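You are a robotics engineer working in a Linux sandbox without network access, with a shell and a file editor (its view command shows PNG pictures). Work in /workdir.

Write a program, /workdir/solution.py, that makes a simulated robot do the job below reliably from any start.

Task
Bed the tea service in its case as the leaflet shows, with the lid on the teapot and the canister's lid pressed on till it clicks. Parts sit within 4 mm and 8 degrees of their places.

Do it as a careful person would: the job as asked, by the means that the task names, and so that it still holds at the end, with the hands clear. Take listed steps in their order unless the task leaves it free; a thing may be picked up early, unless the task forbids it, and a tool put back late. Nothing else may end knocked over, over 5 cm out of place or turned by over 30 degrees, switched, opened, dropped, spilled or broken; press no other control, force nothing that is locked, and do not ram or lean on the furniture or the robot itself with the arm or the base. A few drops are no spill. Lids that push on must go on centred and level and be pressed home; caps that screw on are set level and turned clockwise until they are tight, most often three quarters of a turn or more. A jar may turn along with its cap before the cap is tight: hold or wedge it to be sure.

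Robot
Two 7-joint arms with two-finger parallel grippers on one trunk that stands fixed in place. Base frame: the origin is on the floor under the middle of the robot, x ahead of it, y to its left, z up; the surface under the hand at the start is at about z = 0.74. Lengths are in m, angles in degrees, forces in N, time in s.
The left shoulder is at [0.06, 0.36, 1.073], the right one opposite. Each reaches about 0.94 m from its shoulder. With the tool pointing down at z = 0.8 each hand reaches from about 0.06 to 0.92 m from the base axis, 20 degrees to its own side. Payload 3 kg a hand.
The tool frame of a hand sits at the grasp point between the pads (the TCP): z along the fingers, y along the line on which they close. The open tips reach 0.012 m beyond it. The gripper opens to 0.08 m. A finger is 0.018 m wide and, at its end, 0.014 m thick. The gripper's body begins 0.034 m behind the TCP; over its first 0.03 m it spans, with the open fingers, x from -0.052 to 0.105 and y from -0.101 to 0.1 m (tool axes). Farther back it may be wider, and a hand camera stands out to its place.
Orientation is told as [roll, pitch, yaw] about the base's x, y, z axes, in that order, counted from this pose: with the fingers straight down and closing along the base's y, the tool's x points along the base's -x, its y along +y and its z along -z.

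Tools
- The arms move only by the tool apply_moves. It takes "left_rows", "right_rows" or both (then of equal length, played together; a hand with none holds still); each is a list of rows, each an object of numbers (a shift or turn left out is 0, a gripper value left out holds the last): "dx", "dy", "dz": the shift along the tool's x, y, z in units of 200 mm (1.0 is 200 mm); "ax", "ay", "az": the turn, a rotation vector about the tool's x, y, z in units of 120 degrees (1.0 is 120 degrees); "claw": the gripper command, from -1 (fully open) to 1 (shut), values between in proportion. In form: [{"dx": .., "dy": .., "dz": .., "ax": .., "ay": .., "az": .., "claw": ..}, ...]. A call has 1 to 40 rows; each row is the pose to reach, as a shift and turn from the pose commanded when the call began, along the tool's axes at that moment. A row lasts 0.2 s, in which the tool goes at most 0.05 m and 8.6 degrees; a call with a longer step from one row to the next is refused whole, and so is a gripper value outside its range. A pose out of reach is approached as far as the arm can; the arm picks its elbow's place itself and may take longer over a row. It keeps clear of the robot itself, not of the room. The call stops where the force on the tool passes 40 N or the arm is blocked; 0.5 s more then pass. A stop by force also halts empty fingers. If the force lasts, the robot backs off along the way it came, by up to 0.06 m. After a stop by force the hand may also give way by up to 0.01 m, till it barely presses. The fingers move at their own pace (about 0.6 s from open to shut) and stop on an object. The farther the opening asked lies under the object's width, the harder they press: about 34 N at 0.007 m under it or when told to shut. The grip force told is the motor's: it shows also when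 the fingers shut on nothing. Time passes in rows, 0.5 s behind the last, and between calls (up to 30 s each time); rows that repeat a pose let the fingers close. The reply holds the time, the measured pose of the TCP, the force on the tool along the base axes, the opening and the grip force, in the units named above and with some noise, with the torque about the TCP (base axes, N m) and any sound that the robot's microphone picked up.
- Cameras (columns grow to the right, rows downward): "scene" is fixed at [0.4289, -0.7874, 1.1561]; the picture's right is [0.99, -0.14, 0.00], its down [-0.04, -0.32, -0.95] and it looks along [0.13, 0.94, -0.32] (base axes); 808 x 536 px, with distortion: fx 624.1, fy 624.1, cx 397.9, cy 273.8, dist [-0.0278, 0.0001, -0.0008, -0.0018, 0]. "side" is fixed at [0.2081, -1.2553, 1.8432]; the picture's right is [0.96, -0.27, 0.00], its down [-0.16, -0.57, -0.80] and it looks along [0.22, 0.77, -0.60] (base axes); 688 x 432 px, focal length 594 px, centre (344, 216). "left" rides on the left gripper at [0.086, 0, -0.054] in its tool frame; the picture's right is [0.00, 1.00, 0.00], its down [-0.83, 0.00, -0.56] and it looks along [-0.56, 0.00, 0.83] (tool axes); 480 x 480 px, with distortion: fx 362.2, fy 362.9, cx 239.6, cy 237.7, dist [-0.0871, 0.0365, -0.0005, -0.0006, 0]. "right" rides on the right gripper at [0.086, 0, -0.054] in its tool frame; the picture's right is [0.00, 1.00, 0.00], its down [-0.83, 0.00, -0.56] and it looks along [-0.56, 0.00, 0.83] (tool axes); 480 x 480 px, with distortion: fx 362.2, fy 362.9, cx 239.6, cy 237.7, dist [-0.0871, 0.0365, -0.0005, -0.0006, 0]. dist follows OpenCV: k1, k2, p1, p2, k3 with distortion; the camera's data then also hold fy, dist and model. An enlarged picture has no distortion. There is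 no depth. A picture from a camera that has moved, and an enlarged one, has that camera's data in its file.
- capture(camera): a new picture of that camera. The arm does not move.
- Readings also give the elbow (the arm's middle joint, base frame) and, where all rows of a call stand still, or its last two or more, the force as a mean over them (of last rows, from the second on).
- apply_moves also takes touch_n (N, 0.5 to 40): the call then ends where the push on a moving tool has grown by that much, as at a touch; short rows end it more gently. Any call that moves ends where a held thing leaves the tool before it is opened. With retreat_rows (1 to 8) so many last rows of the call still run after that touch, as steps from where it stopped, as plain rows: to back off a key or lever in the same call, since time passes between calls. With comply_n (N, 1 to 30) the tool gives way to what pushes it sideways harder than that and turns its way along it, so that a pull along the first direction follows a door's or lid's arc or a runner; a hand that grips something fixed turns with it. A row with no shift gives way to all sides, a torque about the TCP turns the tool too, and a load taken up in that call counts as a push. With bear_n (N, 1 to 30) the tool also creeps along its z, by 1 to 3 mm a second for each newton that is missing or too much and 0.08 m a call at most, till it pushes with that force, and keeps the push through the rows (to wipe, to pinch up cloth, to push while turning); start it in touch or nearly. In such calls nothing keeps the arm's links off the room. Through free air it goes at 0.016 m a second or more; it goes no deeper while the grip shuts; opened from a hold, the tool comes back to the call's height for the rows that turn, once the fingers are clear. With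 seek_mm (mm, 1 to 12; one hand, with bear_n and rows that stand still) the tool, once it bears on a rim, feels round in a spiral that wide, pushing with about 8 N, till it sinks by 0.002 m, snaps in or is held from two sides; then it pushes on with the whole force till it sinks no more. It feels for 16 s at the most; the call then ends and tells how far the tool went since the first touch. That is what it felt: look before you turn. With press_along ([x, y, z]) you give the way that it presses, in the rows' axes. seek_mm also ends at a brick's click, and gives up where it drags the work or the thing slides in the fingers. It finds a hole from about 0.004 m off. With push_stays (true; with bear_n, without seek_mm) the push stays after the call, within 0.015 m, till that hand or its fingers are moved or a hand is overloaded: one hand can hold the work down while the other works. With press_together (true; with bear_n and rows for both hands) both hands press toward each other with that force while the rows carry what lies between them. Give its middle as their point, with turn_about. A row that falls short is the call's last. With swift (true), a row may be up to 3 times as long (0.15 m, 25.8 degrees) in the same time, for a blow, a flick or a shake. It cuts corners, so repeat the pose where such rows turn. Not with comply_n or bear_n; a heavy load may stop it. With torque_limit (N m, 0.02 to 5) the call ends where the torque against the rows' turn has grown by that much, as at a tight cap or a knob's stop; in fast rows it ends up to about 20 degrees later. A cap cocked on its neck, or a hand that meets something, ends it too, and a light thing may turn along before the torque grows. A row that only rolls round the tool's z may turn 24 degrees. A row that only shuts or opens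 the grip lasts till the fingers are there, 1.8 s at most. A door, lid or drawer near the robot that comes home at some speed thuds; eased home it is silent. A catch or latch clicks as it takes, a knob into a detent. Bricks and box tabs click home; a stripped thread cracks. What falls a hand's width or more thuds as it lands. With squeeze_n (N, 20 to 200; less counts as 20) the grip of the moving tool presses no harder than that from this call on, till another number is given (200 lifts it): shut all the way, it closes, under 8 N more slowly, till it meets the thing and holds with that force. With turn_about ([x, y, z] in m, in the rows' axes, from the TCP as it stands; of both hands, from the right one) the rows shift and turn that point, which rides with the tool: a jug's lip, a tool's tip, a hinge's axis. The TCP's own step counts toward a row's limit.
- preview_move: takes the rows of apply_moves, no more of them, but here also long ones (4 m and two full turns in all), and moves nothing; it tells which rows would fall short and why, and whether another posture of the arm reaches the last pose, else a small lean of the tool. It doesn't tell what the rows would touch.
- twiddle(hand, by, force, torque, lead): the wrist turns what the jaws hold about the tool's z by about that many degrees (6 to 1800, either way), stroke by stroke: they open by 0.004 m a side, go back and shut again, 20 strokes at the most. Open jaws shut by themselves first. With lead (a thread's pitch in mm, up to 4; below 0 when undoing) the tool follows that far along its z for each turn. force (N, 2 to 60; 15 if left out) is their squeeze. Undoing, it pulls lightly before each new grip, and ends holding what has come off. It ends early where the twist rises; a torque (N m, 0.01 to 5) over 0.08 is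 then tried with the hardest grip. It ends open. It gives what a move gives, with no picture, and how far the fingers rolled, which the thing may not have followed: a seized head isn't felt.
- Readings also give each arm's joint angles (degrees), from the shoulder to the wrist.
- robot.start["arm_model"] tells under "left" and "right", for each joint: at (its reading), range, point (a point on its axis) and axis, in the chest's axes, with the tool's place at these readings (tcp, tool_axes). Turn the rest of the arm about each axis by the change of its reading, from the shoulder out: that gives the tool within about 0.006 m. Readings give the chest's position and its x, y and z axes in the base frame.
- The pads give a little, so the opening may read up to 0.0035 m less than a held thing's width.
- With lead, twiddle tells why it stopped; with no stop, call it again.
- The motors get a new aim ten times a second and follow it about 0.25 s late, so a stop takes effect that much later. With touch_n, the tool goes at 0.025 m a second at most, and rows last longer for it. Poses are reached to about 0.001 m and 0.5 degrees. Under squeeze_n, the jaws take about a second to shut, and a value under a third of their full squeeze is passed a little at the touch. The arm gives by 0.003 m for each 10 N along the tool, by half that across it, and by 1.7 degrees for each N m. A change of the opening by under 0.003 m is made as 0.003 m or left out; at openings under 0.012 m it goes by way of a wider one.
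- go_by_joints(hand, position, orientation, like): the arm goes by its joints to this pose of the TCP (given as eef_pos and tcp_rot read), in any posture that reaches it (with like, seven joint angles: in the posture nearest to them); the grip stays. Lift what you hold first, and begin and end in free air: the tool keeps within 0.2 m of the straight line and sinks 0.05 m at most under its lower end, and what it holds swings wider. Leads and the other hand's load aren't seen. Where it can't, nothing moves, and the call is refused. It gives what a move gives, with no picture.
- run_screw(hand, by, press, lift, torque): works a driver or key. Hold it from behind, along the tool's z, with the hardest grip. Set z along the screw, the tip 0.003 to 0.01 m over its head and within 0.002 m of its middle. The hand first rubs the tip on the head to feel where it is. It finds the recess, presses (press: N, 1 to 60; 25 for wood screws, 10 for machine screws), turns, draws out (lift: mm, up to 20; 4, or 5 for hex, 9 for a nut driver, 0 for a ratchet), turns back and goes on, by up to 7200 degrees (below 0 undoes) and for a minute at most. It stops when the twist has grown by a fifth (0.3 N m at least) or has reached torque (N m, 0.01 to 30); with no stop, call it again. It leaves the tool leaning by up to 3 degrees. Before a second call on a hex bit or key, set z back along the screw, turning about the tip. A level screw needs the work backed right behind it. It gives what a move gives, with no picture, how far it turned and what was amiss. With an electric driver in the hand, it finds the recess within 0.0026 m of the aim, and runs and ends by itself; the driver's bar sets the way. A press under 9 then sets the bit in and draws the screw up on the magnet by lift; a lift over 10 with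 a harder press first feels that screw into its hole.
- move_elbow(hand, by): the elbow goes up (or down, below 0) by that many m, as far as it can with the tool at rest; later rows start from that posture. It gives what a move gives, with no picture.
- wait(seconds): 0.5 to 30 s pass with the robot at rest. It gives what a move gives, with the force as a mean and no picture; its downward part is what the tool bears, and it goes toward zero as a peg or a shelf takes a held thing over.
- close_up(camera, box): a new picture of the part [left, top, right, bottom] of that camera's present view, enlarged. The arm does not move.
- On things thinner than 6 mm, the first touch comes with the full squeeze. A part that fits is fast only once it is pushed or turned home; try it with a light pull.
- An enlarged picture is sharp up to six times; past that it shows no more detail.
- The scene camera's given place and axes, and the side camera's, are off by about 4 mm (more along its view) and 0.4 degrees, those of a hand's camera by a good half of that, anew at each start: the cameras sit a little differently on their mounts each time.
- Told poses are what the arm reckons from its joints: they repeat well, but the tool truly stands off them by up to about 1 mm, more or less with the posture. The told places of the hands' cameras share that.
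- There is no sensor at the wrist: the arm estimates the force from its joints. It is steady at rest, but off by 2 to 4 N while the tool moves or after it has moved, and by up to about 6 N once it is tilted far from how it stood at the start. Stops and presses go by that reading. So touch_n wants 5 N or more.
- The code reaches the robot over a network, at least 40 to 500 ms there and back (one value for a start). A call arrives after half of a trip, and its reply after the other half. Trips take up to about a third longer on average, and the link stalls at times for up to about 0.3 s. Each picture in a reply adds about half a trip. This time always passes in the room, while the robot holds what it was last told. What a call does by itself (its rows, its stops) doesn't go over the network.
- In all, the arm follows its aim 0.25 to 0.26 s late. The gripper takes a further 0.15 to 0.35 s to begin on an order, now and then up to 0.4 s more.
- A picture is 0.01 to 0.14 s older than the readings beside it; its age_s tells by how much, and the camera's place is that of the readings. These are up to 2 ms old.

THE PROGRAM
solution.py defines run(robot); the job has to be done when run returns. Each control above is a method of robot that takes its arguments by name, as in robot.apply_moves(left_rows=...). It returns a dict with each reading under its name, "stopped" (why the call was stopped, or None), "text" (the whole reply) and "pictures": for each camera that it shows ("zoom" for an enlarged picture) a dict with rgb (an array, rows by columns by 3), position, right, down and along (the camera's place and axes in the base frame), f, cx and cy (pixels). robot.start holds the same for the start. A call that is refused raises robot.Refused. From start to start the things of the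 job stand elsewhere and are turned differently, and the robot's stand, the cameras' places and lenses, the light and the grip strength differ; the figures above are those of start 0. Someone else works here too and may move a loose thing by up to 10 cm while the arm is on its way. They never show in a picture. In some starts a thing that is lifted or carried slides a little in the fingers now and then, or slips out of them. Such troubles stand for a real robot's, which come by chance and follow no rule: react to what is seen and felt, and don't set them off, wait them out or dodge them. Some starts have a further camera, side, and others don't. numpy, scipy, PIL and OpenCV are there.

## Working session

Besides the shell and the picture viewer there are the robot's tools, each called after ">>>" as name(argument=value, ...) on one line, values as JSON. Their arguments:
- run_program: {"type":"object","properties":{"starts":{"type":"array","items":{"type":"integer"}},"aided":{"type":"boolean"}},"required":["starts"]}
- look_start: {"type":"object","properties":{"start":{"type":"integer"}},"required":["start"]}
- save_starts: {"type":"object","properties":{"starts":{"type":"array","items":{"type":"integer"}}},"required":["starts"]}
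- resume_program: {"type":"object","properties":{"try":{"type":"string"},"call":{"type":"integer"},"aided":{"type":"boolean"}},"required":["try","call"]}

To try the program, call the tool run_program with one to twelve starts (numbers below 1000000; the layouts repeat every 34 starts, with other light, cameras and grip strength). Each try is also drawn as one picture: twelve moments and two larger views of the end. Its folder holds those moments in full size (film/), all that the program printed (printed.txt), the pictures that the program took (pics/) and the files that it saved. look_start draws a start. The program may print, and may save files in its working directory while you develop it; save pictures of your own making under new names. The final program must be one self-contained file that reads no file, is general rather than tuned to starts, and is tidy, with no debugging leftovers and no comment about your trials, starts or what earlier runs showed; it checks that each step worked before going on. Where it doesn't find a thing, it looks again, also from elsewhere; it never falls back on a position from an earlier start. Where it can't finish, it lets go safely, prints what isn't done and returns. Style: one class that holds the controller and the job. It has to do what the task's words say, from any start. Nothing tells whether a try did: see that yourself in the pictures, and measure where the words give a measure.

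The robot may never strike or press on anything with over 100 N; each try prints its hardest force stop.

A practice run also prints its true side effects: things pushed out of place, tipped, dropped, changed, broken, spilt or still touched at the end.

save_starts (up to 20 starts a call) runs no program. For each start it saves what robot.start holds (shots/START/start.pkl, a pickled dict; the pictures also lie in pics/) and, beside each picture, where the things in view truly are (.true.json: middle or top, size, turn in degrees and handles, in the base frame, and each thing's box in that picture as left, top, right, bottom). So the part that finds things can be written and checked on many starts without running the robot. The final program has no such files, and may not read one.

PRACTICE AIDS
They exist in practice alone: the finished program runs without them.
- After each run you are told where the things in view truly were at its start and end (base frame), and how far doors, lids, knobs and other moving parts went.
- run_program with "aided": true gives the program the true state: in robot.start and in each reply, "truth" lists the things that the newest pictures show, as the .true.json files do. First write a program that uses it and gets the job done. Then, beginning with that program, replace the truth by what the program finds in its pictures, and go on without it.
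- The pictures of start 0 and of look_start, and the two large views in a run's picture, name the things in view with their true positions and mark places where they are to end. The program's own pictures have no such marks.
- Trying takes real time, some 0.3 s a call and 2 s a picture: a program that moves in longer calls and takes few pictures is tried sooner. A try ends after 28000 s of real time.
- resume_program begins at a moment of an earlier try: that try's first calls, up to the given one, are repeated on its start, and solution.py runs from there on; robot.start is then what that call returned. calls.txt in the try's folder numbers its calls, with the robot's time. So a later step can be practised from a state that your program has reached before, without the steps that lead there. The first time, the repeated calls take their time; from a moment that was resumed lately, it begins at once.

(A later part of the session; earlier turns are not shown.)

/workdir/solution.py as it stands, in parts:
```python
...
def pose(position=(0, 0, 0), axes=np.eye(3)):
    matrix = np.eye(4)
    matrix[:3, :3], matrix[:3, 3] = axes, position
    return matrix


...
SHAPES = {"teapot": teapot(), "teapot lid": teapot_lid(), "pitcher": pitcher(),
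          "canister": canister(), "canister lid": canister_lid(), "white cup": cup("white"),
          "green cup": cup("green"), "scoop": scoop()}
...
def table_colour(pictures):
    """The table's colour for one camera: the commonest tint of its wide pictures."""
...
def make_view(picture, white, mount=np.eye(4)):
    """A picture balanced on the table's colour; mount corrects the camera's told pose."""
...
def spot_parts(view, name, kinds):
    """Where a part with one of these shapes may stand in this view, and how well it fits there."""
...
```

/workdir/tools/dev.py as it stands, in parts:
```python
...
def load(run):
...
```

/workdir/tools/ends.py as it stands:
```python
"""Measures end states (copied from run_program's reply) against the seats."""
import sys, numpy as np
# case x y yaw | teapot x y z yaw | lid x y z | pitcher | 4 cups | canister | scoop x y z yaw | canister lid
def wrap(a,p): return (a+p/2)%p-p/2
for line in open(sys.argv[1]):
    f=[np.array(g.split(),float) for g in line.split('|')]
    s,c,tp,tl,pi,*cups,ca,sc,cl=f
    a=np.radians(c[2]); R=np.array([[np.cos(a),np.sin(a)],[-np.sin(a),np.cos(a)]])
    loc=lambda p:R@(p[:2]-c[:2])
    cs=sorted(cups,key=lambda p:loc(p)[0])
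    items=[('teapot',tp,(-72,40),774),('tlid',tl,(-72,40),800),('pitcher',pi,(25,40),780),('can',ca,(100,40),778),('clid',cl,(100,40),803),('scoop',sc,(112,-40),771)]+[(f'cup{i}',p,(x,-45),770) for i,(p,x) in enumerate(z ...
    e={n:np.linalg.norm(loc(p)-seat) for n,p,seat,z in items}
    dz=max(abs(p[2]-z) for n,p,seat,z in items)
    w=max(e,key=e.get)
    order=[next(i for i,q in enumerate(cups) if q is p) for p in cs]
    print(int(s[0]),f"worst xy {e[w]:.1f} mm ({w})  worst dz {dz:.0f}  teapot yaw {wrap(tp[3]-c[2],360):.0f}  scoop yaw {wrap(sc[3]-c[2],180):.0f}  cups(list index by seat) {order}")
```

View /workdir/runs/028_start133/pics/388_right.png

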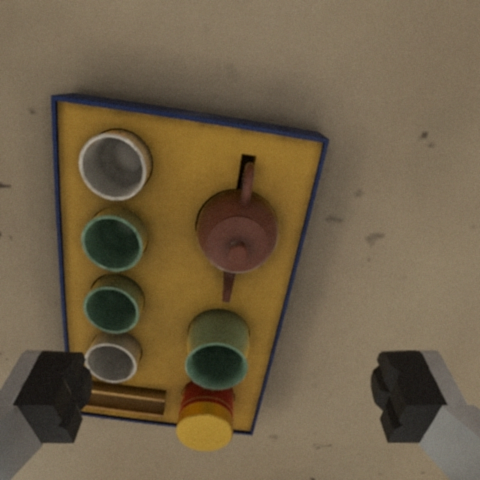

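>>> run_program(starts=[136,137,138,139,140,141,142,143,144,145,146,147])

```text
start 136: the program ran to its end; ended at 413 s after 228 calls; force stops 0; side effects: none; picture: runs/029_start136/film.png
truly, at the start (base frame, m): tea service case middle [0.458, 0.079, 0.756], turned 73.0 degrees; clay teapot middle [0.419, 0.336, 0.762], turned -88.0 degrees; clay teapot lid middle [0.471, -0.158, 0.751], turned -59.0 degrees; celadon pitcher middle [0.735, -0.142, 0.768], turned 77.0 degrees; tasting cup middle [0.828, 0.361, 0.758], turned 142.0 degrees; tasting cup middle [0.628, 0.18, 0.758], turned 79.0 degrees; tasting cup middle [0.685, -0.223, 0.758], turned -157.0 degrees; tasting cup middle [0.657, 0.352, 0.758], turned -123.0 degrees; sealed tea canister middle [0.704, 0.155, 0.766], turned 38.0 degrees; bamboo scoop middle [0.576, -0.148, 0.748], turned -31.0 degrees; tea canister lid middle [0.637, 0.435, 0.746], turned -113.0 degrees
truly, at the end (base frame, m): tea service case middle [0.458, 0.079, 0.756], turned 73.0 degrees; clay teapot middle [0.399, 0.022, 0.774], turned 73.0 degrees; clay teapot lid middle [0.399, 0.022, 0.8], turned -76.0 degrees; celadon pitcher middle [0.428, 0.116, 0.78], turned 111.0 degrees; tasting cup middle [0.519, 0.121, 0.77], turned 110.0 degrees; tasting cup middle [0.486, 0.016, 0.77], turned -28.0 degrees; tasting cup middle [0.502, 0.068, 0.77], turned -99.0 degrees; tasting cup middle [0.469, -0.037, 0.77], turned -155.0 degrees; sealed tea canister middle [0.45, 0.187, 0.778], turned -10.0 degrees; bamboo scoop middle [0.53, 0.174, 0.771], turned 73.0 degrees; tea canister lid middle [0.45, 0.187, 0.803], turned -145.0 degrees

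start 137: the program ran to its end; ended at 370 s after 225 calls; force stops 0; side effects: none; picture: runs/029_start137/film.png
truly, at the start (base frame, m): tea service case middle [0.505, 0.115, 0.756], turned -1.0 degrees; clay teapot middle [0.769, 0.171, 0.762], turned -94.0 degrees; clay teapot lid middle [0.773, -0.085, 0.751], turned -59.0 degrees; celadon pitcher middle [0.696, -0.275, 0.768], turned 142.0 degrees; tasting cup middle [0.526, 0.282, 0.758], turned 139.0 degrees; tasting cup middle [0.506, -0.041, 0.758], turned 112.0 degrees; tasting cup middle [0.306, -0.046, 0.758], turned 167.0 degrees; tasting cup middle [0.521, 0.372, 0.758], turned 85.0 degrees; sealed tea canister middle [0.605, -0.266, 0.766], turned -85.0 degrees; bamboo scoop middle [0.726, 0.063, 0.748], turned -91.0 degrees; tea canister lid middle [0.627, 0.373, 0.746], turned 66.0 degrees
truly, at the end (base frame, m): tea service case middle [0.506, 0.115, 0.756], turned -1.0 degrees; clay teapot middle [0.434, 0.157, 0.774], turned -2.0 degrees; clay teapot lid middle [0.434, 0.157, 0.8], turned 60.0 degrees; celadon pitcher middle [0.532, 0.155, 0.78], turned -83.0 degrees; tasting cup middle [0.563, 0.069, 0.77], turned 78.0 degrees; tasting cup middle [0.508, 0.07, 0.77], turned -174.0 degrees; tasting cup middle [0.453, 0.071, 0.77], turned -133.0 degrees; tasting cup middle [0.397, 0.072, 0.77], turned 84.0 degrees; sealed tea canister middle [0.608, 0.154, 0.778], turned 19.0 degrees; bamboo scoop middle [0.618, 0.073, 0.771], turned -1.0 degrees; tea canister lid middle [0.608, 0.154, 0.803], turned 49.0 degrees

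start 138: the program ran to its end; ended at 399 s after 260 calls; force stops 0; side effects: none; picture: runs/029_start138/film.png
truly, at the start (base frame, m): tea service case middle [0.543, 0.332, 0.756], turned 92.0 degrees; clay teapot middle [0.765, 0.505, 0.762], turned 163.0 degrees; clay teapot lid middle [0.767, -0.125, 0.751], turned 74.0 degrees; celadon pitcher middle [0.782, 0.003, 0.768], turned 58.0 degrees; tasting cup middle [0.597, 0.089, 0.758], turned -38.0 degrees; tasting cup middle [0.699, -0.089, 0.758], turned 157.0 degrees; tasting cup middle [0.817, 0.224, 0.758], turned -63.0 degrees; tasting cup middle [0.854, 0.087, 0.758], turned 113.0 degrees; sealed tea canister middle [0.577, -0.081, 0.766], turned 119.0 degrees; bamboo scoop middle [0.898, 0.35, 0.748], turned -138.0 degrees; tea canister lid middle [0.765, 0.344, 0.746], turned 175.0 degrees
truly, at the end (base frame, m): tea service case middle [0.543, 0.333, 0.756], turned 92.0 degrees; clay teapot middle [0.506, 0.258, 0.774], turned 93.0 degrees; clay teapot lid middle [0.507, 0.26, 0.8], turned 105.0 degrees; celadon pitcher middle [0.503, 0.356, 0.78], turned 166.0 degrees; tasting cup middle [0.592, 0.227, 0.77], turned -21.0 degrees; tasting cup middle [0.589, 0.337, 0.77], turned 174.0 degrees; tasting cup middle [0.591, 0.282, 0.77], turned -105.0 degrees; tasting cup middle [0.586, 0.392, 0.77], turned -155.0 degrees; sealed tea canister middle [0.5, 0.431, 0.778], turned 136.0 degrees; bamboo scoop middle [0.579, 0.447, 0.771], turned 92.0 degrees; tea canister lid middle [0.5, 0.431, 0.803], turned 132.0 degrees

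start 139: the program ran to its end; ended at 356 s after 231 calls; force stops 0; side effects: none; picture: runs/029_start139/film.png
truly, at the start (base frame, m): tea service case middle [0.44, -0.055, 0.756], turned -96.0 degrees; clay teapot middle [0.405, 0.274, 0.762], turned 156.0 degrees; clay teapot lid middle [0.58, -0.409, 0.751], turned 167.0 degrees; celadon pitcher middle [0.552, -0.31, 0.768], turned -5.0 degrees; tasting cup middle [0.688, 0.261, 0.758], turned -142.0 degrees; tasting cup middle [0.47, -0.348, 0.758], turned -165.0 degrees; tasting cup middle [0.662, -0.188, 0.758], turned 128.0 degrees; tasting cup middle [0.605, 0.377, 0.758], turned -165.0 degrees; sealed tea canister middle [0.632, 0.02, 0.766], turned -105.0 degrees; bamboo scoop middle [0.758, 0.075, 0.748], turned 72.0 degrees; tea canister lid middle [0.593, 0.269, 0.746], turned -152.0 degrees
truly, at the end (base frame, m): tea service case middle [0.44, -0.056, 0.756], turned -96.0 degrees; clay teapot middle [0.487, 0.012, 0.774], turned -96.0 degrees; clay teapot lid middle [0.488, 0.012, 0.8], turned -170.0 degrees; celadon pitcher middle [0.476, -0.085, 0.78], turned 33.0 degrees; tasting cup middle [0.389, -0.107, 0.77], turned 137.0 degrees; tasting cup middle [0.401, 0.001, 0.77], turned -157.0 degrees; tasting cup middle [0.395, -0.053, 0.77], turned -178.0 degrees; tasting cup middle [0.406, 0.057, 0.77], turned -171.0 degrees; sealed tea canister middle [0.468, -0.16, 0.778], turned -66.0 degrees; bamboo scoop middle [0.388, -0.163, 0.771], turned 84.0 degrees; tea canister lid middle [0.468, -0.16, 0.803], turned 157.0 degrees

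start 140: the program ran to its end; ended at 370 s after 240 calls; force stops 0; side effects: none; picture: runs/029_start140/film.png
truly, at the start (base frame, m): tea service case middle [0.522, 0.066, 0.756], turned 116.0 degrees; clay teapot middle [0.495, 0.303, 0.762], turned -10.0 degrees; clay teapot lid middle [0.516, -0.27, 0.751], turned 13.0 degrees; celadon pitcher middle [0.815, -0.248, 0.768], turned -144.0 degrees; tasting cup middle [0.751, 0.164, 0.758], turned 7.0 degrees; tasting cup middle [0.396, -0.206, 0.758], turned -105.0 degrees; tasting cup middle [0.601, -0.19, 0.758], turned 142.0 degrees; tasting cup middle [0.73, 0.459, 0.758], turned -116.0 degrees; sealed tea canister middle [0.732, 0.032, 0.766], turned -3.0 degrees; bamboo scoop middle [0.747, -0.109, 0.748], turned 172.0 degrees; tea canister lid middle [0.793, 0.294, 0.746], turned -24.0 degrees; leaflet middle [0.945, 0.188, 0.873], turned -89.0 degrees
truly, at the end (base frame, m): tea service case middle [0.522, 0.066, 0.756], turned 116.0 degrees; clay teapot middle [0.518, -0.016, 0.774], turned 116.0 degrees; clay teapot lid middle [0.518, -0.016, 0.8], turned 114.0 degrees; celadon pitcher middle [0.475, 0.072, 0.78], turned -103.0 degrees; tasting cup middle [0.538, 0.138, 0.77], turned -12.0 degrees; tasting cup middle [0.586, 0.039, 0.77], turned -79.0 degrees; tasting cup middle [0.562, 0.088, 0.77], turned -177.0 degrees; tasting cup middle [0.61, -0.011, 0.77], turned -119.0 degrees; sealed tea canister middle [0.443, 0.139, 0.778], turned 8.0 degrees; bamboo scoop middle [0.51, 0.185, 0.771], turned -64.0 degrees; tea canister lid middle [0.443, 0.139, 0.803], turned -119.0 degrees
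Trying again: the scoop slipped out of the fingers

start 141: the program ran to its end; ended at 460 s after 236 calls; force stops 0; side effects: none; picture: runs/029_start141/film.png
truly, at the start (base frame, m): tea service case middle [0.59, 0.0, 0.756], turned -90.0 degrees; clay teapot middle [0.799, 0.306, 0.762], turned -125.0 degrees; clay teapot lid middle [0.75, -0.281, 0.751], turned 6.0 degrees; celadon pitcher middle [0.666, -0.326, 0.768], turned 40.0 degrees; tasting cup middle [0.652, 0.282, 0.758], turned 21.0 degrees; tasting cup middle [0.458, -0.396, 0.758], turned -174.0 degrees; tasting cup middle [0.422, -0.264, 0.758], turned 177.0 degrees; tasting cup middle [0.411, 0.15, 0.758], turned 92.0 degrees; sealed tea canister middle [0.757, -0.079, 0.766], turned -138.0 degrees; bamboo scoop middle [0.632, -0.241, 0.748], turned -70.0 degrees; tea canister lid middle [0.741, 0.207, 0.746], turned -178.0 degrees
truly, at the end (base frame, m): tea service case middle [0.59, -0.001, 0.756], turned -90.0 degrees; clay teapot middle [0.63, 0.073, 0.774], turned -89.0 degrees; clay teapot lid middle [0.631, 0.072, 0.8], turned 20.0 degrees; celadon pitcher middle [0.63, -0.025, 0.78], turned 40.0 degrees; tasting cup middle [0.545, 0.106, 0.77], turned 51.0 degrees; tasting cup middle [0.546, -0.003, 0.77], turned -115.0 degrees; tasting cup middle [0.545, 0.052, 0.77], turned -168.0 degrees; tasting cup middle [0.546, -0.057, 0.77], turned 77.0 degrees; sealed tea canister middle [0.63, -0.1, 0.778], turned -65.0 degrees; bamboo scoop middle [0.551, -0.112, 0.771], turned -90.0 degrees; tea canister lid middle [0.63, -0.1, 0.803], turned -178.0 degrees
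Trying again: the canister is not where it was

start 142: the program ran to its end; ended at 422 s after 264 calls; force stops 0; side effects: none; picture: runs/029_start142/film.png
truly, at the start (base frame, m): tea service case middle [0.587, 0.017, 0.756], turned -174.0 degrees; clay teapot middle [0.573, 0.222, 0.762], turned -17.0 degrees; clay teapot lid middle [0.696, -0.136, 0.751], turned 45.0 degrees; celadon pitcher middle [0.899, -0.365, 0.768], turned -55.0 degrees; tasting cup middle [0.892, 0.14, 0.758], turned 120.0 degrees; tasting cup middle [0.798, -0.15, 0.758], turned -76.0 degrees; tasting cup middle [0.483, -0.269, 0.758], turned -33.0 degrees; tasting cup middle [0.761, 0.356, 0.758], turned -178.0 degrees; sealed tea canister middle [0.753, -0.315, 0.766], turned 74.0 degrees; bamboo scoop middle [0.797, 0.07, 0.748], turned -4.0 degrees; tea canister lid middle [0.778, 0.226, 0.746], turned -119.0 degrees
truly, at the end (base frame, m): tea service case middle [0.586, 0.017, 0.756], turned -173.0 degrees; clay teapot middle [0.664, -0.014, 0.774], turned -173.0 degrees; clay teapot lid middle [0.664, -0.014, 0.8], turned 6.0 degrees; celadon pitcher middle [0.566, -0.025, 0.78], turned -169.0 degrees; tasting cup middle [0.524, 0.056, 0.77], turned -113.0 degrees; tasting cup middle [0.579, 0.062, 0.77], turned -144.0 degrees; tasting cup middle [0.634, 0.068, 0.77], turned 64.0 degrees; tasting cup middle [0.688, 0.075, 0.77], turned 143.0 degrees; sealed tea canister middle [0.49, -0.033, 0.778], turned 51.0 degrees; bamboo scoop middle [0.471, 0.045, 0.771], turned 7.0 degrees; tea canister lid middle [0.49, -0.033, 0.803], turned 158.0 degrees
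Trying again: the teapot is not where it was

start 143: the program ran to its end; ended at 444 s after 278 calls; force stops 0; side effects: none; picture: runs/029_start143/film.png
truly, at the start (base frame, m): tea service case middle [0.568, 0.075, 0.756], turned -8.0 degrees; clay teapot middle [0.699, 0.405, 0.762], turned 163.0 degrees; clay teapot lid middle [0.822, -0.167, 0.751], turned 45.0 degrees; celadon pitcher middle [0.632, -0.22, 0.768], turned 176.0 degrees; tasting cup middle [0.611, 0.288, 0.758], turned 131.0 degrees; tasting cup middle [0.603, -0.09, 0.758], turned -18.0 degrees; tasting cup middle [0.777, -0.243, 0.758], turned 113.0 degrees; tasting cup middle [0.691, 0.269, 0.758], turned -60.0 degrees; sealed tea canister middle [0.924, -0.264, 0.766], turned 100.0 degrees; bamboo scoop middle [0.784, 0.165, 0.748], turned 87.0 degrees; tea canister lid middle [0.785, 0.248, 0.746], turned -156.0 degrees
truly, at the end (base frame, m): tea service case middle [0.569, 0.074, 0.756], turned -8.0 degrees; clay teapot middle [0.503, 0.124, 0.774], turned -8.0 degrees; clay teapot lid middle [0.503, 0.124, 0.8], turned 116.0 degrees; celadon pitcher middle [0.599, 0.111, 0.78], turned 98.0 degrees; tasting cup middle [0.457, 0.045, 0.77], turned 94.0 degrees; tasting cup middle [0.565, 0.029, 0.77], turned 49.0 degrees; tasting cup middle [0.511, 0.037, 0.77], turned -150.0 degrees; tasting cup middle [0.619, 0.022, 0.77], turned -37.0 degrees; sealed tea canister middle [0.674, 0.101, 0.778], turned 94.0 degrees; bamboo scoop middle [0.675, 0.019, 0.771], turned -8.0 degrees; tea canister lid middle [0.674, 0.101, 0.803], turned -138.0 degrees
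Trying again: the teapot is not where it was
Trying again: the pitcher slipped out of the fingers

start 144: the program ran to its end; ended at 380 s after 236 calls; force stops 0; side effects: none; picture: runs/029_start144/film.png
truly, at the start (base frame, m): tea service case middle [0.441, 0.041, 0.756], turned 72.0 degrees; clay teapot middle [0.489, 0.286, 0.762], turned -60.0 degrees; clay teapot lid middle [0.616, -0.307, 0.751], turned -25.0 degrees; celadon pitcher middle [0.494, -0.233, 0.768], turned -20.0 degrees; tasting cup middle [0.683, 0.03, 0.758], turned -127.0 degrees; tasting cup middle [0.432, -0.345, 0.758], turned -61.0 degrees; tasting cup middle [0.681, -0.049, 0.758], turned 149.0 degrees; tasting cup middle [0.644, 0.369, 0.758], turned -79.0 degrees; sealed tea canister middle [0.553, -0.412, 0.766], turned 33.0 degrees; bamboo scoop middle [0.765, 0.177, 0.748], turned -154.0 degrees; tea canister lid middle [0.638, 0.21, 0.746], turned -159.0 degrees; leaflet middle [0.965, 0.066, 0.873], turned -92.0 degrees
truly, at the end (base frame, m): tea service case middle [0.441, 0.042, 0.756], turned 72.0 degrees; clay teapot middle [0.381, -0.016, 0.774], turned 72.0 degrees; clay teapot lid middle [0.381, -0.014, 0.8], turned 34.0 degrees; celadon pitcher middle [0.411, 0.077, 0.78], turned -8.0 degrees; tasting cup middle [0.502, 0.082, 0.77], turned -159.0 degrees; tasting cup middle [0.485, 0.03, 0.77], turned -4.0 degrees; tasting cup middle [0.468, -0.023, 0.77], turned 116.0 degrees; tasting cup middle [0.452, -0.074, 0.77], turned -112.0 degrees; sealed tea canister middle [0.433, 0.148, 0.778], turned 120.0 degrees; bamboo scoop middle [0.514, 0.136, 0.771], turned 72.0 degrees; tea canister lid middle [0.433, 0.148, 0.803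], turned -147.0 degrees
Trying again: the teapot is not where it was

start 145: the program ran to its end; ended at 409 s after 237 calls; force stops 0; side effects: none; picture: runs/029_start145/film.png
truly, at the start (base frame, m): tea service case middle [0.59, 0.1, 0.756], turned -90.0 degrees; clay teapot middle [0.65, 0.505, 0.762], turned -40.0 degrees; clay teapot lid middle [0.456, -0.125, 0.751], turned 110.0 degrees; celadon pitcher middle [0.429, -0.037, 0.768], turned 22.0 degrees; tasting cup middle [0.769, 0.255, 0.758], turned 62.0 degrees; tasting cup middle [0.727, -0.087, 0.758], turned 139.0 degrees; tasting cup middle [0.413, 0.141, 0.758], turned 126.0 degrees; tasting cup middle [0.542, 0.33, 0.758], turned -129.0 degrees; sealed tea canister middle [0.742, -0.161, 0.766], turned 96.0 degrees; bamboo scoop middle [0.527, -0.129, 0.748], turned -159.0 degrees; tea canister lid middle [0.77, 0.041, 0.746], turned -116.0 degrees
truly, at the end (base frame, m): tea service case middle [0.59, 0.098, 0.756], turned -90.0 degrees; clay teapot middle [0.629, 0.171, 0.774], turned -90.0 degrees; clay teapot lid middle [0.63, 0.169, 0.8], turned 142.0 degrees; celadon pitcher middle [0.63, 0.073, 0.78], turned 52.0 degrees; tasting cup middle [0.546, 0.041, 0.77], turned 33.0 degrees; tasting cup middle [0.546, 0.096, 0.77], turned 155.0 degrees; tasting cup middle [0.545, 0.151, 0.77], turned 111.0 degrees; tasting cup middle [0.545, 0.206, 0.77], turned -84.0 degrees; sealed tea canister middle [0.631, -0.002, 0.778], turned 126.0 degrees; bamboo scoop middle [0.551, -0.015, 0.771], turned -90.0 degrees; tea canister lid middle [0.631, -0.002, 0.803], turned -160.0 degrees
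Trying again: the canister is in the fingers' way

start 146: the program ran to its end; ended at 348 s after 229 calls; force stops 0; side effects: none; picture: runs/029_start146/film.png
truly, at the start (base frame, m): tea service case middle [0.614, 0.078, 0.756], turned -89.0 degrees; clay teapot middle [0.484, 0.309, 0.762], turned -130.0 degrees; clay teapot lid middle [0.695, -0.294, 0.751], turned 32.0 degrees; celadon pitcher middle [0.404, -0.148, 0.768], turned -88.0 degrees; tasting cup middle [0.644, 0.276, 0.758], turned 69.0 degrees; tasting cup middle [0.697, -0.121, 0.758], turned 4.0 degrees; tasting cup middle [0.519, -0.289, 0.758], turned 32.0 degrees; tasting cup middle [0.618, 0.374, 0.758], turned 11.0 degrees; sealed tea canister middle [0.798, -0.085, 0.766], turned 168.0 degrees; bamboo scoop middle [0.769, 0.268, 0.748], turned 80.0 degrees; tea canister lid middle [0.621, 0.503, 0.746], turned 89.0 degrees
truly, at the end (base frame, m): tea service case middle [0.614, 0.077, 0.756], turned -88.0 degrees; clay teapot middle [0.652, 0.15, 0.774], turned -88.0 degrees; clay teapot lid middle [0.652, 0.15, 0.8], turned 78.0 degrees; celadon pitcher middle [0.655, 0.053, 0.78], turned -87.0 degrees; tasting cup middle [0.572, 0.019, 0.77], turned 25.0 degrees; tasting cup middle [0.57, 0.074, 0.77], turned 35.0 degrees; tasting cup middle [0.568, 0.128, 0.77], turned 49.0 degrees; tasting cup middle [0.566, 0.184, 0.77], turned 27.0 degrees; sealed tea canister middle [0.658, -0.021, 0.778], turned -101.0 degrees; bamboo scoop middle [0.578, -0.037, 0.771], turned 91.0 degrees; tea canister lid middle [0.658, -0.021, 0.803], turned 75.0 degrees

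start 147: the program ran to its end; ended at 631 s after 337 calls; force stops 0; side effects: none; picture: runs/029_start147/film.png
truly, at the start (base frame, m): tea service case middle [0.608, 0.19, 0.756], turned 112.0 degrees; clay teapot middle [0.809, 0.355, 0.762], turned 84.0 degrees; clay teapot lid middle [0.818, -0.087, 0.751], turned -116.0 degrees; celadon pitcher middle [0.845, 0.001, 0.768], turned 166.0 degrees; tasting cup middle [0.512, 0.403, 0.758], turned 153.0 degrees; tasting cup middle [0.572, -0.242, 0.758], turned -51.0 degrees; tasting cup middle [0.844, -0.295, 0.758], turned 59.0 degrees; tasting cup middle [0.822, 0.122, 0.758], turned 22.0 degrees; sealed tea canister middle [0.716, -0.203, 0.766], turned 164.0 degrees; bamboo scoop middle [0.71, -0.063, 0.748], turned -122.0 degrees; tea canister lid middle [0.852, 0.219, 0.746], turned -91.0 degrees
truly, at the end (base frame, m): tea service case middle [0.608, 0.191, 0.756], turned 112.0 degrees; clay teapot middle [0.599, 0.108, 0.774], turned 112.0 degrees; clay teapot lid middle [0.599, 0.11, 0.8], turned -34.0 degrees; celadon pitcher middle [0.561, 0.2, 0.78], turned 113.0 degrees; tasting cup middle [0.691, 0.108, 0.77], turned 174.0 degrees; tasting cup middle [0.67, 0.159, 0.77], turned -45.0 degrees; tasting cup middle [0.649, 0.21, 0.77], turned 126.0 degrees; tasting cup middle [0.628, 0.261, 0.77], turned 134.0 degrees; sealed tea canister middle [0.534, 0.268, 0.778], turned -176.0 degrees; bamboo scoop middle [0.602, 0.31, 0.771], turned 113.0 degrees; tea canister lid middle [0.534, 0.268, 0.803], turned 21.0 degrees
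Trying again: the teapot is not where it was
Trying again: the canister slipped out of the fingers
```

```bash
cd /workdir && cat > /tmp/e029.txt <<'E'
136|458 79 73|399 22 774 73|399 22 800|428 116 780|519 121 770|486 16 770|502 68 770|469 -37 770|450 187 778|530 174 771 73|450 187 803
137|506 115 -1|434 157 774 -2|434 157 800|532 155 780|563 69 770|508 70 770|453 71 770|397 72 770|608 154 778|618 73 771 -1|608 154 803
138|543 333 92|506 258 774 93|507 260 800|503 356 780|592 227 770|589 337 770|591 282 770|586 392 770|500 431 778|579 447 771 92|500 431 803
139|440 -56 -96|487 12 774 -96|488 12 800|476 -85 780|389 -107 770|401 1 770|395 -53 770|406 57 770|468 -160 778|388 -163 771 84|468 -160 803
140|522 66 116|518 -16 774 116|518 -16 800|475 72 780|538 138 770|586 39 770|562 88 770|610 -11 770|443 139 778|510 185 771 -64|443 139 803
141|590 -1 -90|630 73 774 -89|631 72 800|630 -25 780|545 106 770|546 -3 770|545 52 770|546 -57 770|630 -100 778|551 -112 771 -90|630 -100 803
142|586 17 -173|664 -14 774 -173|664 -14 800|566 -25 780|524 56 770|579 62 770|634 68 770|688 75 770|490 -33 778|471 45 771 7|490 -33 803
143|569 74 -8|503 124 774 -8|503 124 800|599 111 780|457 45 770|565 29 770|511 37 770|619 22 770|674 101 778|675 19 771 -8|674 101 803
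144|441 42 72|381 -16 774 72|381 -14 800|411 77 780|502 82 770|485 30 770|468 -23 770|452 -74 770|433 148 778|514 136 771 72|433 148 803
145|590 98 -90|629 171 774 -90|630 169 800|630 73 780|546 41 770|546 96 770|545 151 770|545 206 770|631 -2 778|551 -15 771 -90|631 -2 803
146|614 77 -88|652 150 774 -88|652 150 800|655 53 780|572 19 770|570 74 770|568 128 770|566 184 770|658 -21 778|578 -37 771 91|658 -21 803
147|608 191 112|599 108 774 112|599 110 800|561 200 780|691 108 770|670 159 770|649 210 770|628 261 770|534 268 778|602 310 771 113|534 268 803
E
python tools/ends.py /tmp/e029.txt; cat runs/029_start14[0-7]/printed.txt; sed -n 60,110p runs/029_start145/calls.txt | tr '\n' ';'; echo; ls runs/029_start145/pics | grep png | tr '\n' ' '
```

```text
136 worst xy 1.7 mm (pitcher)  worst dz 0  teapot yaw 0  scoop yaw 0  cups(list index by seat) [3, 1, 2, 0]
137 worst xy 1.5 mm (can)  worst dz 0  teapot yaw -1  scoop yaw 0  cups(list index by seat) [3, 2, 1, 0]
138 worst xy 1.7 mm (teapot)  worst dz 0  teapot yaw 1  scoop yaw 0  cups(list index by seat) [0, 2, 1, 3]
139 worst xy 1.4 mm (can)  worst dz 0  teapot yaw 0  scoop yaw 0  cups(list index by seat) [3, 1, 2, 0]
140 worst xy 1.4 mm (scoop)  worst dz 0  teapot yaw 0  scoop yaw 0  cups(list index by seat) [3, 1, 2, 0]
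141 worst xy 2.0 mm (teapot)  worst dz 0  teapot yaw 1  scoop yaw 0  cups(list index by seat) [0, 2, 1, 3]
142 worst xy 2.5 mm (can)  worst dz 0  teapot yaw 0  scoop yaw 0  cups(list index by seat) [3, 2, 1, 0]
143 worst xy 1.4 mm (can)  worst dz 0  teapot yaw 0  scoop yaw 0  cups(list index by seat) [0, 2, 1, 3]
144 worst xy 1.9 mm (teapot)  worst dz 0  teapot yaw 0  scoop yaw 0  cups(list index by seat) [3, 2, 1, 0]
145 worst xy 1.4 mm (teapot)  worst dz 0  teapot yaw 0  scoop yaw 0  cups(list index by seat) [3, 2, 1, 0]
146 worst xy 1.1 mm (cup3)  worst dz 0  teapot yaw 0  scoop yaw -1  cups(list index by seat) [3, 2, 1, 0]
147 worst xy 1.7 mm (teapot)  worst dz 0  teapot yaw 0  scoop yaw 1  cups(list index by seat) [0, 1, 2, 3]
Trying again: the scoop slipped out of the fingers
Trying again: the canister is not where it was
Trying again: the teapot is not where it was
Trying again: the teapot is not where it was
Trying again: the pitcher slipped out of the fingers
Trying again: the teapot is not where it was
Trying again: the canister is in the fingers' way
Trying again: the teapot is not where it was
Trying again: the canister slipped out of the fingers
60 117.6 s apply_moves;61 117.9 s capture;62 119.2 s apply_moves;63 123.6 s apply_moves;64 128.3 s apply_moves;65 128.5 s capture;66 129.6 s apply_moves;67 133.8 s apply_moves;68 134.0 s capture;69 136.0 s apply_moves;70 137.7 s apply_moves;71 137.9 s capture;72 140.2 s apply_moves;73 140.4 s capture;74 143.7 s apply_moves;75 143.9 s capture;76 145.1 s apply_moves;77 148.2 s apply_moves;78 149.5 s apply_moves;79 150.9 s apply_moves;80 151.1 s capture;81 153.6 s apply_moves;82 153.8 s capture;83 154.9 s apply_moves;84 158.5 s apply_moves;85 159.6 s apply_moves;86 162.2 s apply_moves;87 162.4 s capture;88 166.5 s apply_moves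;89 166.7 s capture;90 173.0 s apply_moves;91 174.9 s apply_moves;92 175.2 s capture;93 180.2 s apply_moves;94 180.4 s capture;95 181.5 s apply_moves;96 185.7 s apply_moves;97 185.9 s capture;98 187.9 s apply_moves;99 189.4 s apply_moves;100 189.6 s capture;101 191.7 s apply_moves;102 192.0 s capture;103 195.1 s apply_moves;104 195.3 s capture;105 196.4 s apply_moves;106 199.9 s apply_moves;107 201.5 s apply_moves;108 202.8 s apply_moves;109 203.1 s capture;110 204.4 s apply_moves;
000_left.png 000_right.png 000_scene.png 000_side.png 004_left.png 006_left.png 010_right.png 013_right.png 016_right.png 018_right.png 021_right.png 028_left.png 031_left.png 033_left.png 036_left.png 038_left.png 042_left.png 046_left.png 049_left.png 051_left.png 058_left.png 060_left.png 064_left.png 067_left.png 070_left.png 072_left.png 078_left.png 083_right.png 087_right.png 090_right.png 092_right.png 095_right.png 100_right.png 103_right.png 109_right.png 111_right.png 115_right.png 117_right.png 121_right.png 124_right.png 126_right.png 128_right.png 134_right.png 139_left.png 143_left.png 146_left.png 148_left.png 150_left.png 164_left.png 166_left.png 169_left.png 172_left.png 175_left.png 177_left.png 182_left.png 187_right.png 191_right.png 194_right.png 196_right.png 198_right.png 204_right.png 206_right.png 209_right.png 212_right.png 214_right.png 217_right.png 222_right.png 227_left.png 230_left.png 233_left.png 235_left.png 237_left.png 243_left.png 245_left.png 248_left.png 251_left.png 253_left.png 256_left.png 261_left.png 262_left.png 264_left.png 265_left.png 266_left.png 267_left.png 268_left.png 269_left.png 270_left.png 271_left.png 273_left.png 
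```

```bash
cd /workdir && python - <<'E'
import cv2,numpy as np,glob,json
def row(run,names):
    ims=[]
    for n in names:
        f=glob.glob(f'runs/{run}/pics/{n}_*.png')[0]
        im=cv2.resize(cv2.imread(f),(320,320)); j=json.load(open(f[:-4]+'.json'))
        cv2.putText(im,f"{n} {np.round(j['position'],3).tolist()}",(3,14),0,0.4,(255,255,255),1); ims.append(im)
    return np.hstack(ims)
cv2.imwrite('view/way.png',np.vstack([row('029_start145',['092','095','100','103']),row('029_start145',['109','111','115','117'])]))
E
ls runs/028_start125/pics | grep png | tr '\n' ' ' | cut -c1-900; head -c 600 runs/029_start145/pics/103_right.json
```

```text
000_left.png 000_right.png 000_scene.png 000_side.png 004_left.png 006_left.png 010_right.png 013_right.png 016_right.png 018_right.png 021_right.png 028_left.png 031_left.png 033_left.png 036_left.png 038_left.png 042_left.png 046_left.png 050_left.png 053_left.png 059_left.png 066_right.png 069_right.png 073_right.png 075_right.png 078_right.png 083_right.png 086_right.png 089_right.png 093_right.png 095_right.png 098_right.png 103_right.png 109_left.png 114_left.png 117_left.png 120_left.png 123_left.png 126_left.png 128_left.png 134_left.png 139_right.png 142_right.png 145_right.png 148_right.png 150_right.png 163_right.png 168_left.png 171_left.png 174_left.png 177_left.png 179_left.png 184_left.png 186_left.png 190_left.png 193_left.png 195_left.png 197_left.png 203_left.png 205_left.png 208_left.png 212_left.png 214_left.png 216_left.png 221_left.png 224_left.png 227_left.png 230_
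{"position": [0.7207, -0.2457, 0.9223], "right": [-0.9677, 0.2518, 0.0024], "down": [0.2102, 0.8025, 0.5585], "along": [0.1387, 0.5409, -0.8295], "f": 362.2, "cx": 239.6, "cy": 237.7, "fy": 362.9, "dist": [-0.0871, 0.0365, -0.0005, -0.0006, 0], "model": "radial", "age_s": 0.025}
```

View /workdir/view/way.png

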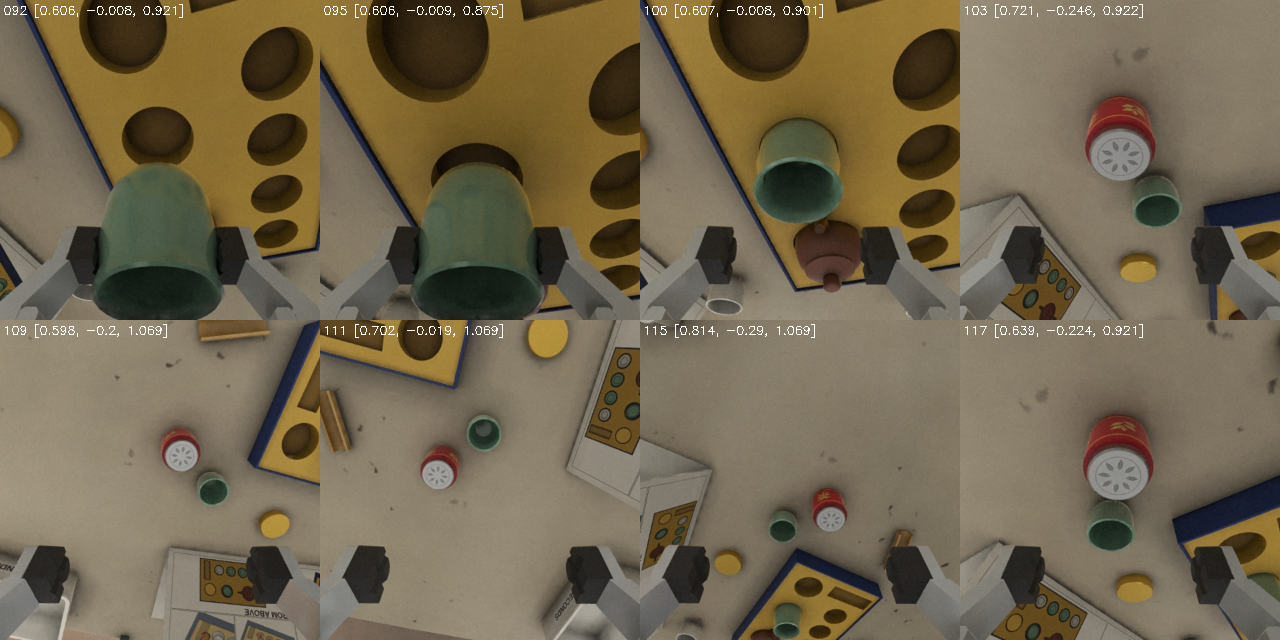

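```bash
cd /workdir && OMP_NUM_THREADS=1 python - <<'E'
import cv2,numpy as np,glob,json
from solution import *
def pic(run,n):
    f=glob.glob(f'runs/{run}/pics/{n}_*.png')[0]
    j=json.load(open(f[:-4]+'.json')); j['rgb']=cv2.imread(f)[...,::-1].copy(); return j
for run,wide,names in (('029_start145',['010','013'],['013','103','109','111','115','117']),('028_start125',['004','006'],['006','103','109','114','117','120'])):
    w=table_colour([pic(run,n) for n in wide])
    for n in names:
        v=make_view(pic(run,n),w)
        ps=sorted(spot_parts(v,'canister',[SHAPES['canister']]),key=lambda p:-p.score)[:1]
        print(run,n,[(np.round(p.pose[:2,3],3).tolist(),round(p.score,2)) for p in ps])
E
sed -n 88,100p runs/029_start145/calls.txt
```

```text
029_start145 013 [([0.741, -0.163], np.float64(0.81))]
029_start145 103 [([0.742, -0.161], np.float64(0.71))]
029_start145 109 [([0.684, -0.149], np.float64(0.62))]
029_start145 111 [([0.682, -0.149], np.float64(0.62))]
029_start145 115 [([0.684, -0.147], np.float64(0.77))]
029_start145 117 [([0.684, -0.149], np.float64(0.74))]
028_start125 006 [([0.769, 0.106], np.float64(0.7))]
028_start125 103 [([0.46, 0.012], np.float64(0.1))]
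028_start125 109 [([0.768, 0.105], np.float64(0.53))]
028_start125 114 [([0.795, 0.157], np.float64(0.58))]
028_start125 117 [([0.794, 0.157], np.float64(0.53))]
028_start125 120 [([0.786, 0.162], np.float64(0.22))]
88 166.5 s apply_moves
89 166.7 s capture
90 173.0 s apply_moves
91 174.9 s apply_moves
92 175.2 s capture
93 180.2 s apply_moves
94 180.4 s capture
95 181.5 s apply_moves
96 185.7 s apply_moves
97 185.9 s capture
98 187.9 s apply_moves
99 189.4 s apply_moves
100 189.6 s capture
```

```bash
cd /workdir && cat runs/028_start125/pics/109_left.json; echo; grep -l "fingers' way" runs/*/printed.txt | tr '\n' ' '; echo; grep -h "fingers' way" runs/*/printed.txt | sort | uniq -c; for f in $(grep -l "fingers' way" runs/*/log.txt 2>/dev/null | tail -6); do echo "== $f"; grep -B4 -A5 "fingers' way" $f | cut -c1-230; done
```

```text
{"position": [0.6816, 0.1283, 0.9207], "right": [0.2534, 0.9674, 0.0017], "down": [0.8008, -0.2107, 0.5607], "along": [0.5427, -0.1408, -0.828], "f": 362.2, "cx": 239.6, "cy": 237.7, "fy": 362.9, "dist": [-0.0871, 0.0365, -0.0005, -0.0006, 0], "model": "radial", "age_s": 0.017}
runs/020_start9/printed.txt runs/022_start106/printed.txt runs/026_start37/printed.txt runs/026_start40/printed.txt runs/028_start125/printed.txt runs/029_start145/printed.txt 
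      2 Trying again: the canister is in the fingers' way
      1 Trying again: the canister lid is in the fingers' way
      1 Trying again: the scoop is in the fingers' way
      1 Trying again: the teapot is in the fingers' way
      1 Trying again: the white cup is in the fingers' way
== runs/020_start9/log.txt
265 plan: == step 4 canister lid@180 at [390.3, -0.3, 740.0] y-0.0 t0.0 -> right cost 37.1 polar [0.49, 47.44, 0.76, -47.44, -0.0, -30.0] spot False
279 follow_part: #45 True canister lid@180 q0.86 sh1.00 d[1.2, 1.1, 0.0] t0.0 ERR[-0.5, 0.5, 0.5] tt180
285 play: right ok=False miss[0.0, 0.3, 4.8] F[1.3, 1.1, 0.4] w0.0661 {'touch_n': 7.0} right hand out of reach, approached as far as the arm can: row 17 (row 17: joint 6 at its end (1 is at the shoulder); short by 0.005 m and 0.0 
285 #45 SETBACK canister lid@180 q0.86 sh1.00 d[1.2, 1.1, 0.0] t0.0 ERR[-0.5, 0.5, 0.5] tt180 | None
Trying again: the canister lid is in the fingers' way
302 look_again: #48 missing [] last ('canister lid@180', 0.94, '[389.9, 0.3, 740.0] y-0.0 t0.0', ' ERR[-0.1, 0.3, 0.5] tt180')
302 plan: == step 4 canister lid@180 at [389.9, 0.3, 740.0] y-0.0 t0.0 -> right cost 37.1 polar [0.49, 47.53, 0.76, -47.53, -0.0, -30.0] spot False
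310 follow_part: #49 True canister lid@180 q0.88 sh1.00 d[0.5, 0.6, 0.0] t0.0 ERR[-0.8, -0.3, 0.5] tt180
319 follow_held: #50 True canister lid q0.81 t0.3 chg[-0.3, -0.2, 0.0] ERR[-0.1, 0.4, -0.5] tt180 TRUEIN[5.0, -0.0, 9.0] w0.047
319 righting_spot: [388.8, -45.3, 804.3] y39.8 t119.5 tool [0.467, 45.0, 0.796, -5.0, -0.0, 89.0] want 149
== runs/022_start106/log.txt
58 plan: == step 0 teapot at [495.5, 304.4, 740.0] y-10.9 t0.0 -> left cost 1.0 polar [0.44, -7.27, 0.77, -98.62, 0.0, 0.0] spot False
66 follow_part: #11 True teapot q0.84 sh1.00 d[0.3, 0.5, 0.0] t0.0
70 play: left ok=False miss[0.0, 0.3, 24.8] F[-1.2, -1.8, 3.1] w0.0749 {'touch_n': 7.0} stopped in row 13 (left hand): the force on the tool changed by as much as was asked; the commanded pose now lies on the row's line, as far al
70 #11 SETBACK teapot q0.84 sh1.00 d[0.3, 0.5, 0.0] t0.0 | stopped in row 13 (left hand): the force on the tool changed by as much as was asked; the commanded pose now lies on the row's line, as far along as the tool got
Trying again: the teapot is in the fingers' way
76 look_again: #12 missing [] last ('teapot', 0.87, '[485.9, 370.8, 740.0] y-10.6 t0.0', '')
82 read_heading: #13 lead 0.19
82 plan: == step 0 teapot at [484.8, 371.3, 740.0] y-10.6 t0.0 -> left cost 0.9 polar [0.42, 1.52, 0.77, -107.08, 0.0, 0.0] spot False
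89 follow_part: #14 True teapot q0.83 sh1.00 d[0.3, 0.7, 0.0] t0.0
94 follow_part: #15 True teapot q0.83 sh0.97 d[-0.2, -0.3, 0.0] t0.0
== runs/026_start37/log.txt
1120 plan: == step 9 scoop@180 at [469.2, 149.7, 740.0] y162.2 t0.0 -> left cost 45.2 polar [0.46, -27.2, 0.75, 54.36, 0.0, 0.0] spot False
1126 follow_part: #161 True scoop@180 q0.83 sh1.00 d[-0.0, -0.7, 0.0] t0.0 ERR[0.1, 1.1, 0.1] tt180 dy-90
1130 play: left ok=False miss[0.1, 0.4, 30.5] F[0.3, 1.6, 1.7] w0.0438 {'touch_n': 7.0} stopped in row 12 (left hand): the force on the tool changed by as much as was asked; the commanded pose now lies on the row's line, as far al
1130 #161 SETBACK scoop@180 q0.83 sh1.00 d[-0.0, -0.7, 0.0] t0.0 ERR[0.1, 1.1, 0.1] tt180 dy-90 | stopped in row 12 (left hand): the force on the tool changed by as much as was asked; the commanded pose now lies on the row's line,
Trying again: the scoop is in the fingers' way
1149 take_stock: True views4 case [438.0, -22.0, 740.0] y-99.0 t0.0 leaflet [846.0, -54.0, 740.0] y-84.0 t0.0 scoop@180:0.94 missing []
1162 calibrate: right [0.2, 0.8, -2.5] [-0.18, 0.15, -0.03] case [438.7, -22.8, 740.0] y-98.2 t0.0 q[0.97, 1.0, 1.0]
1184 calibrate: left [0.9, -2.0, -1.1] [-0.14, -0.09, -0.06] case [439.3, -22.9, 740.0] y-98.3 t0.0 q[1.0, 1.0, 1.0]
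1184 plan: == step 9 scoop@180 at [469.4, 148.6, 740.0] y160.8 t0.0 -> None
1184 Trying drag scoop@180 #171 room 29 ERR[0.4, 0.6, 0.1] tt180 dy-91
== runs/026_start40/log.txt
665 plan: == step 8 white cup at [889.9, 142.5, 740.0] y0.0 t0.0 -> left cost 15.0 polar [0.86, -14.69, 0.78, -120.31, 0.0, 30.0] spot [750.0, 240.0, 740.0] y90.0 t0.0
680 follow_part: #106 True white cup q0.97 sh1.00 d[-0.3, -0.4, 0.0] t0.0 ERR[0.0, 0.9, -0.5] tt0
686 play: left ok=False miss[-1.4, 0.0, 31.0] F[3.1, -0.7, -0.1] w0.0602 {'touch_n': 7.0} left hand out of reach, approached as far as the arm can: row 11 (row 11: joint 1, 2 at its end (1 is at the shoulder); short by 0.005 m and
686 #106 SETBACK white cup q0.97 sh1.00 d[-0.3, -0.4, 0.0] t0.0 ERR[0.0, 0.9, -0.5] tt0 | None
Trying again: the white cup is in the fingers' way
696 untwist: left [-23.6, -19.9, -18.0, 145.4, -7.5, 53.8, -39.4] None
702 look_again: #107 missing [] last ('white cup', 0.77, '[891.2, 140.9, 740.0] y0.0 t0.0', ' ERR[-0.8, 0.9, -0.5] tt0')
702 plan: == step 8 white cup at [891.2, 140.9, 740.0] y0.0 t0.0 -> left cost 15.0 polar [0.86, -14.77, 0.78, -120.23, 0.0, 30.0] spot [750.0, 240.0, 740.0] y90.0 t0.0
711 follow_part: #108 True white cup q0.97 sh1.00 d[-0.5, -0.2, 0.0] t0.0 ERR[-0.1, 0.7, -0.5] tt0
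716 follow_part: #109 True white cup q0.86 sh1.00 d[-0.3, 0.0, 0.0] t0.0 ERR[0.3, 0.8, -0.5] tt0
```

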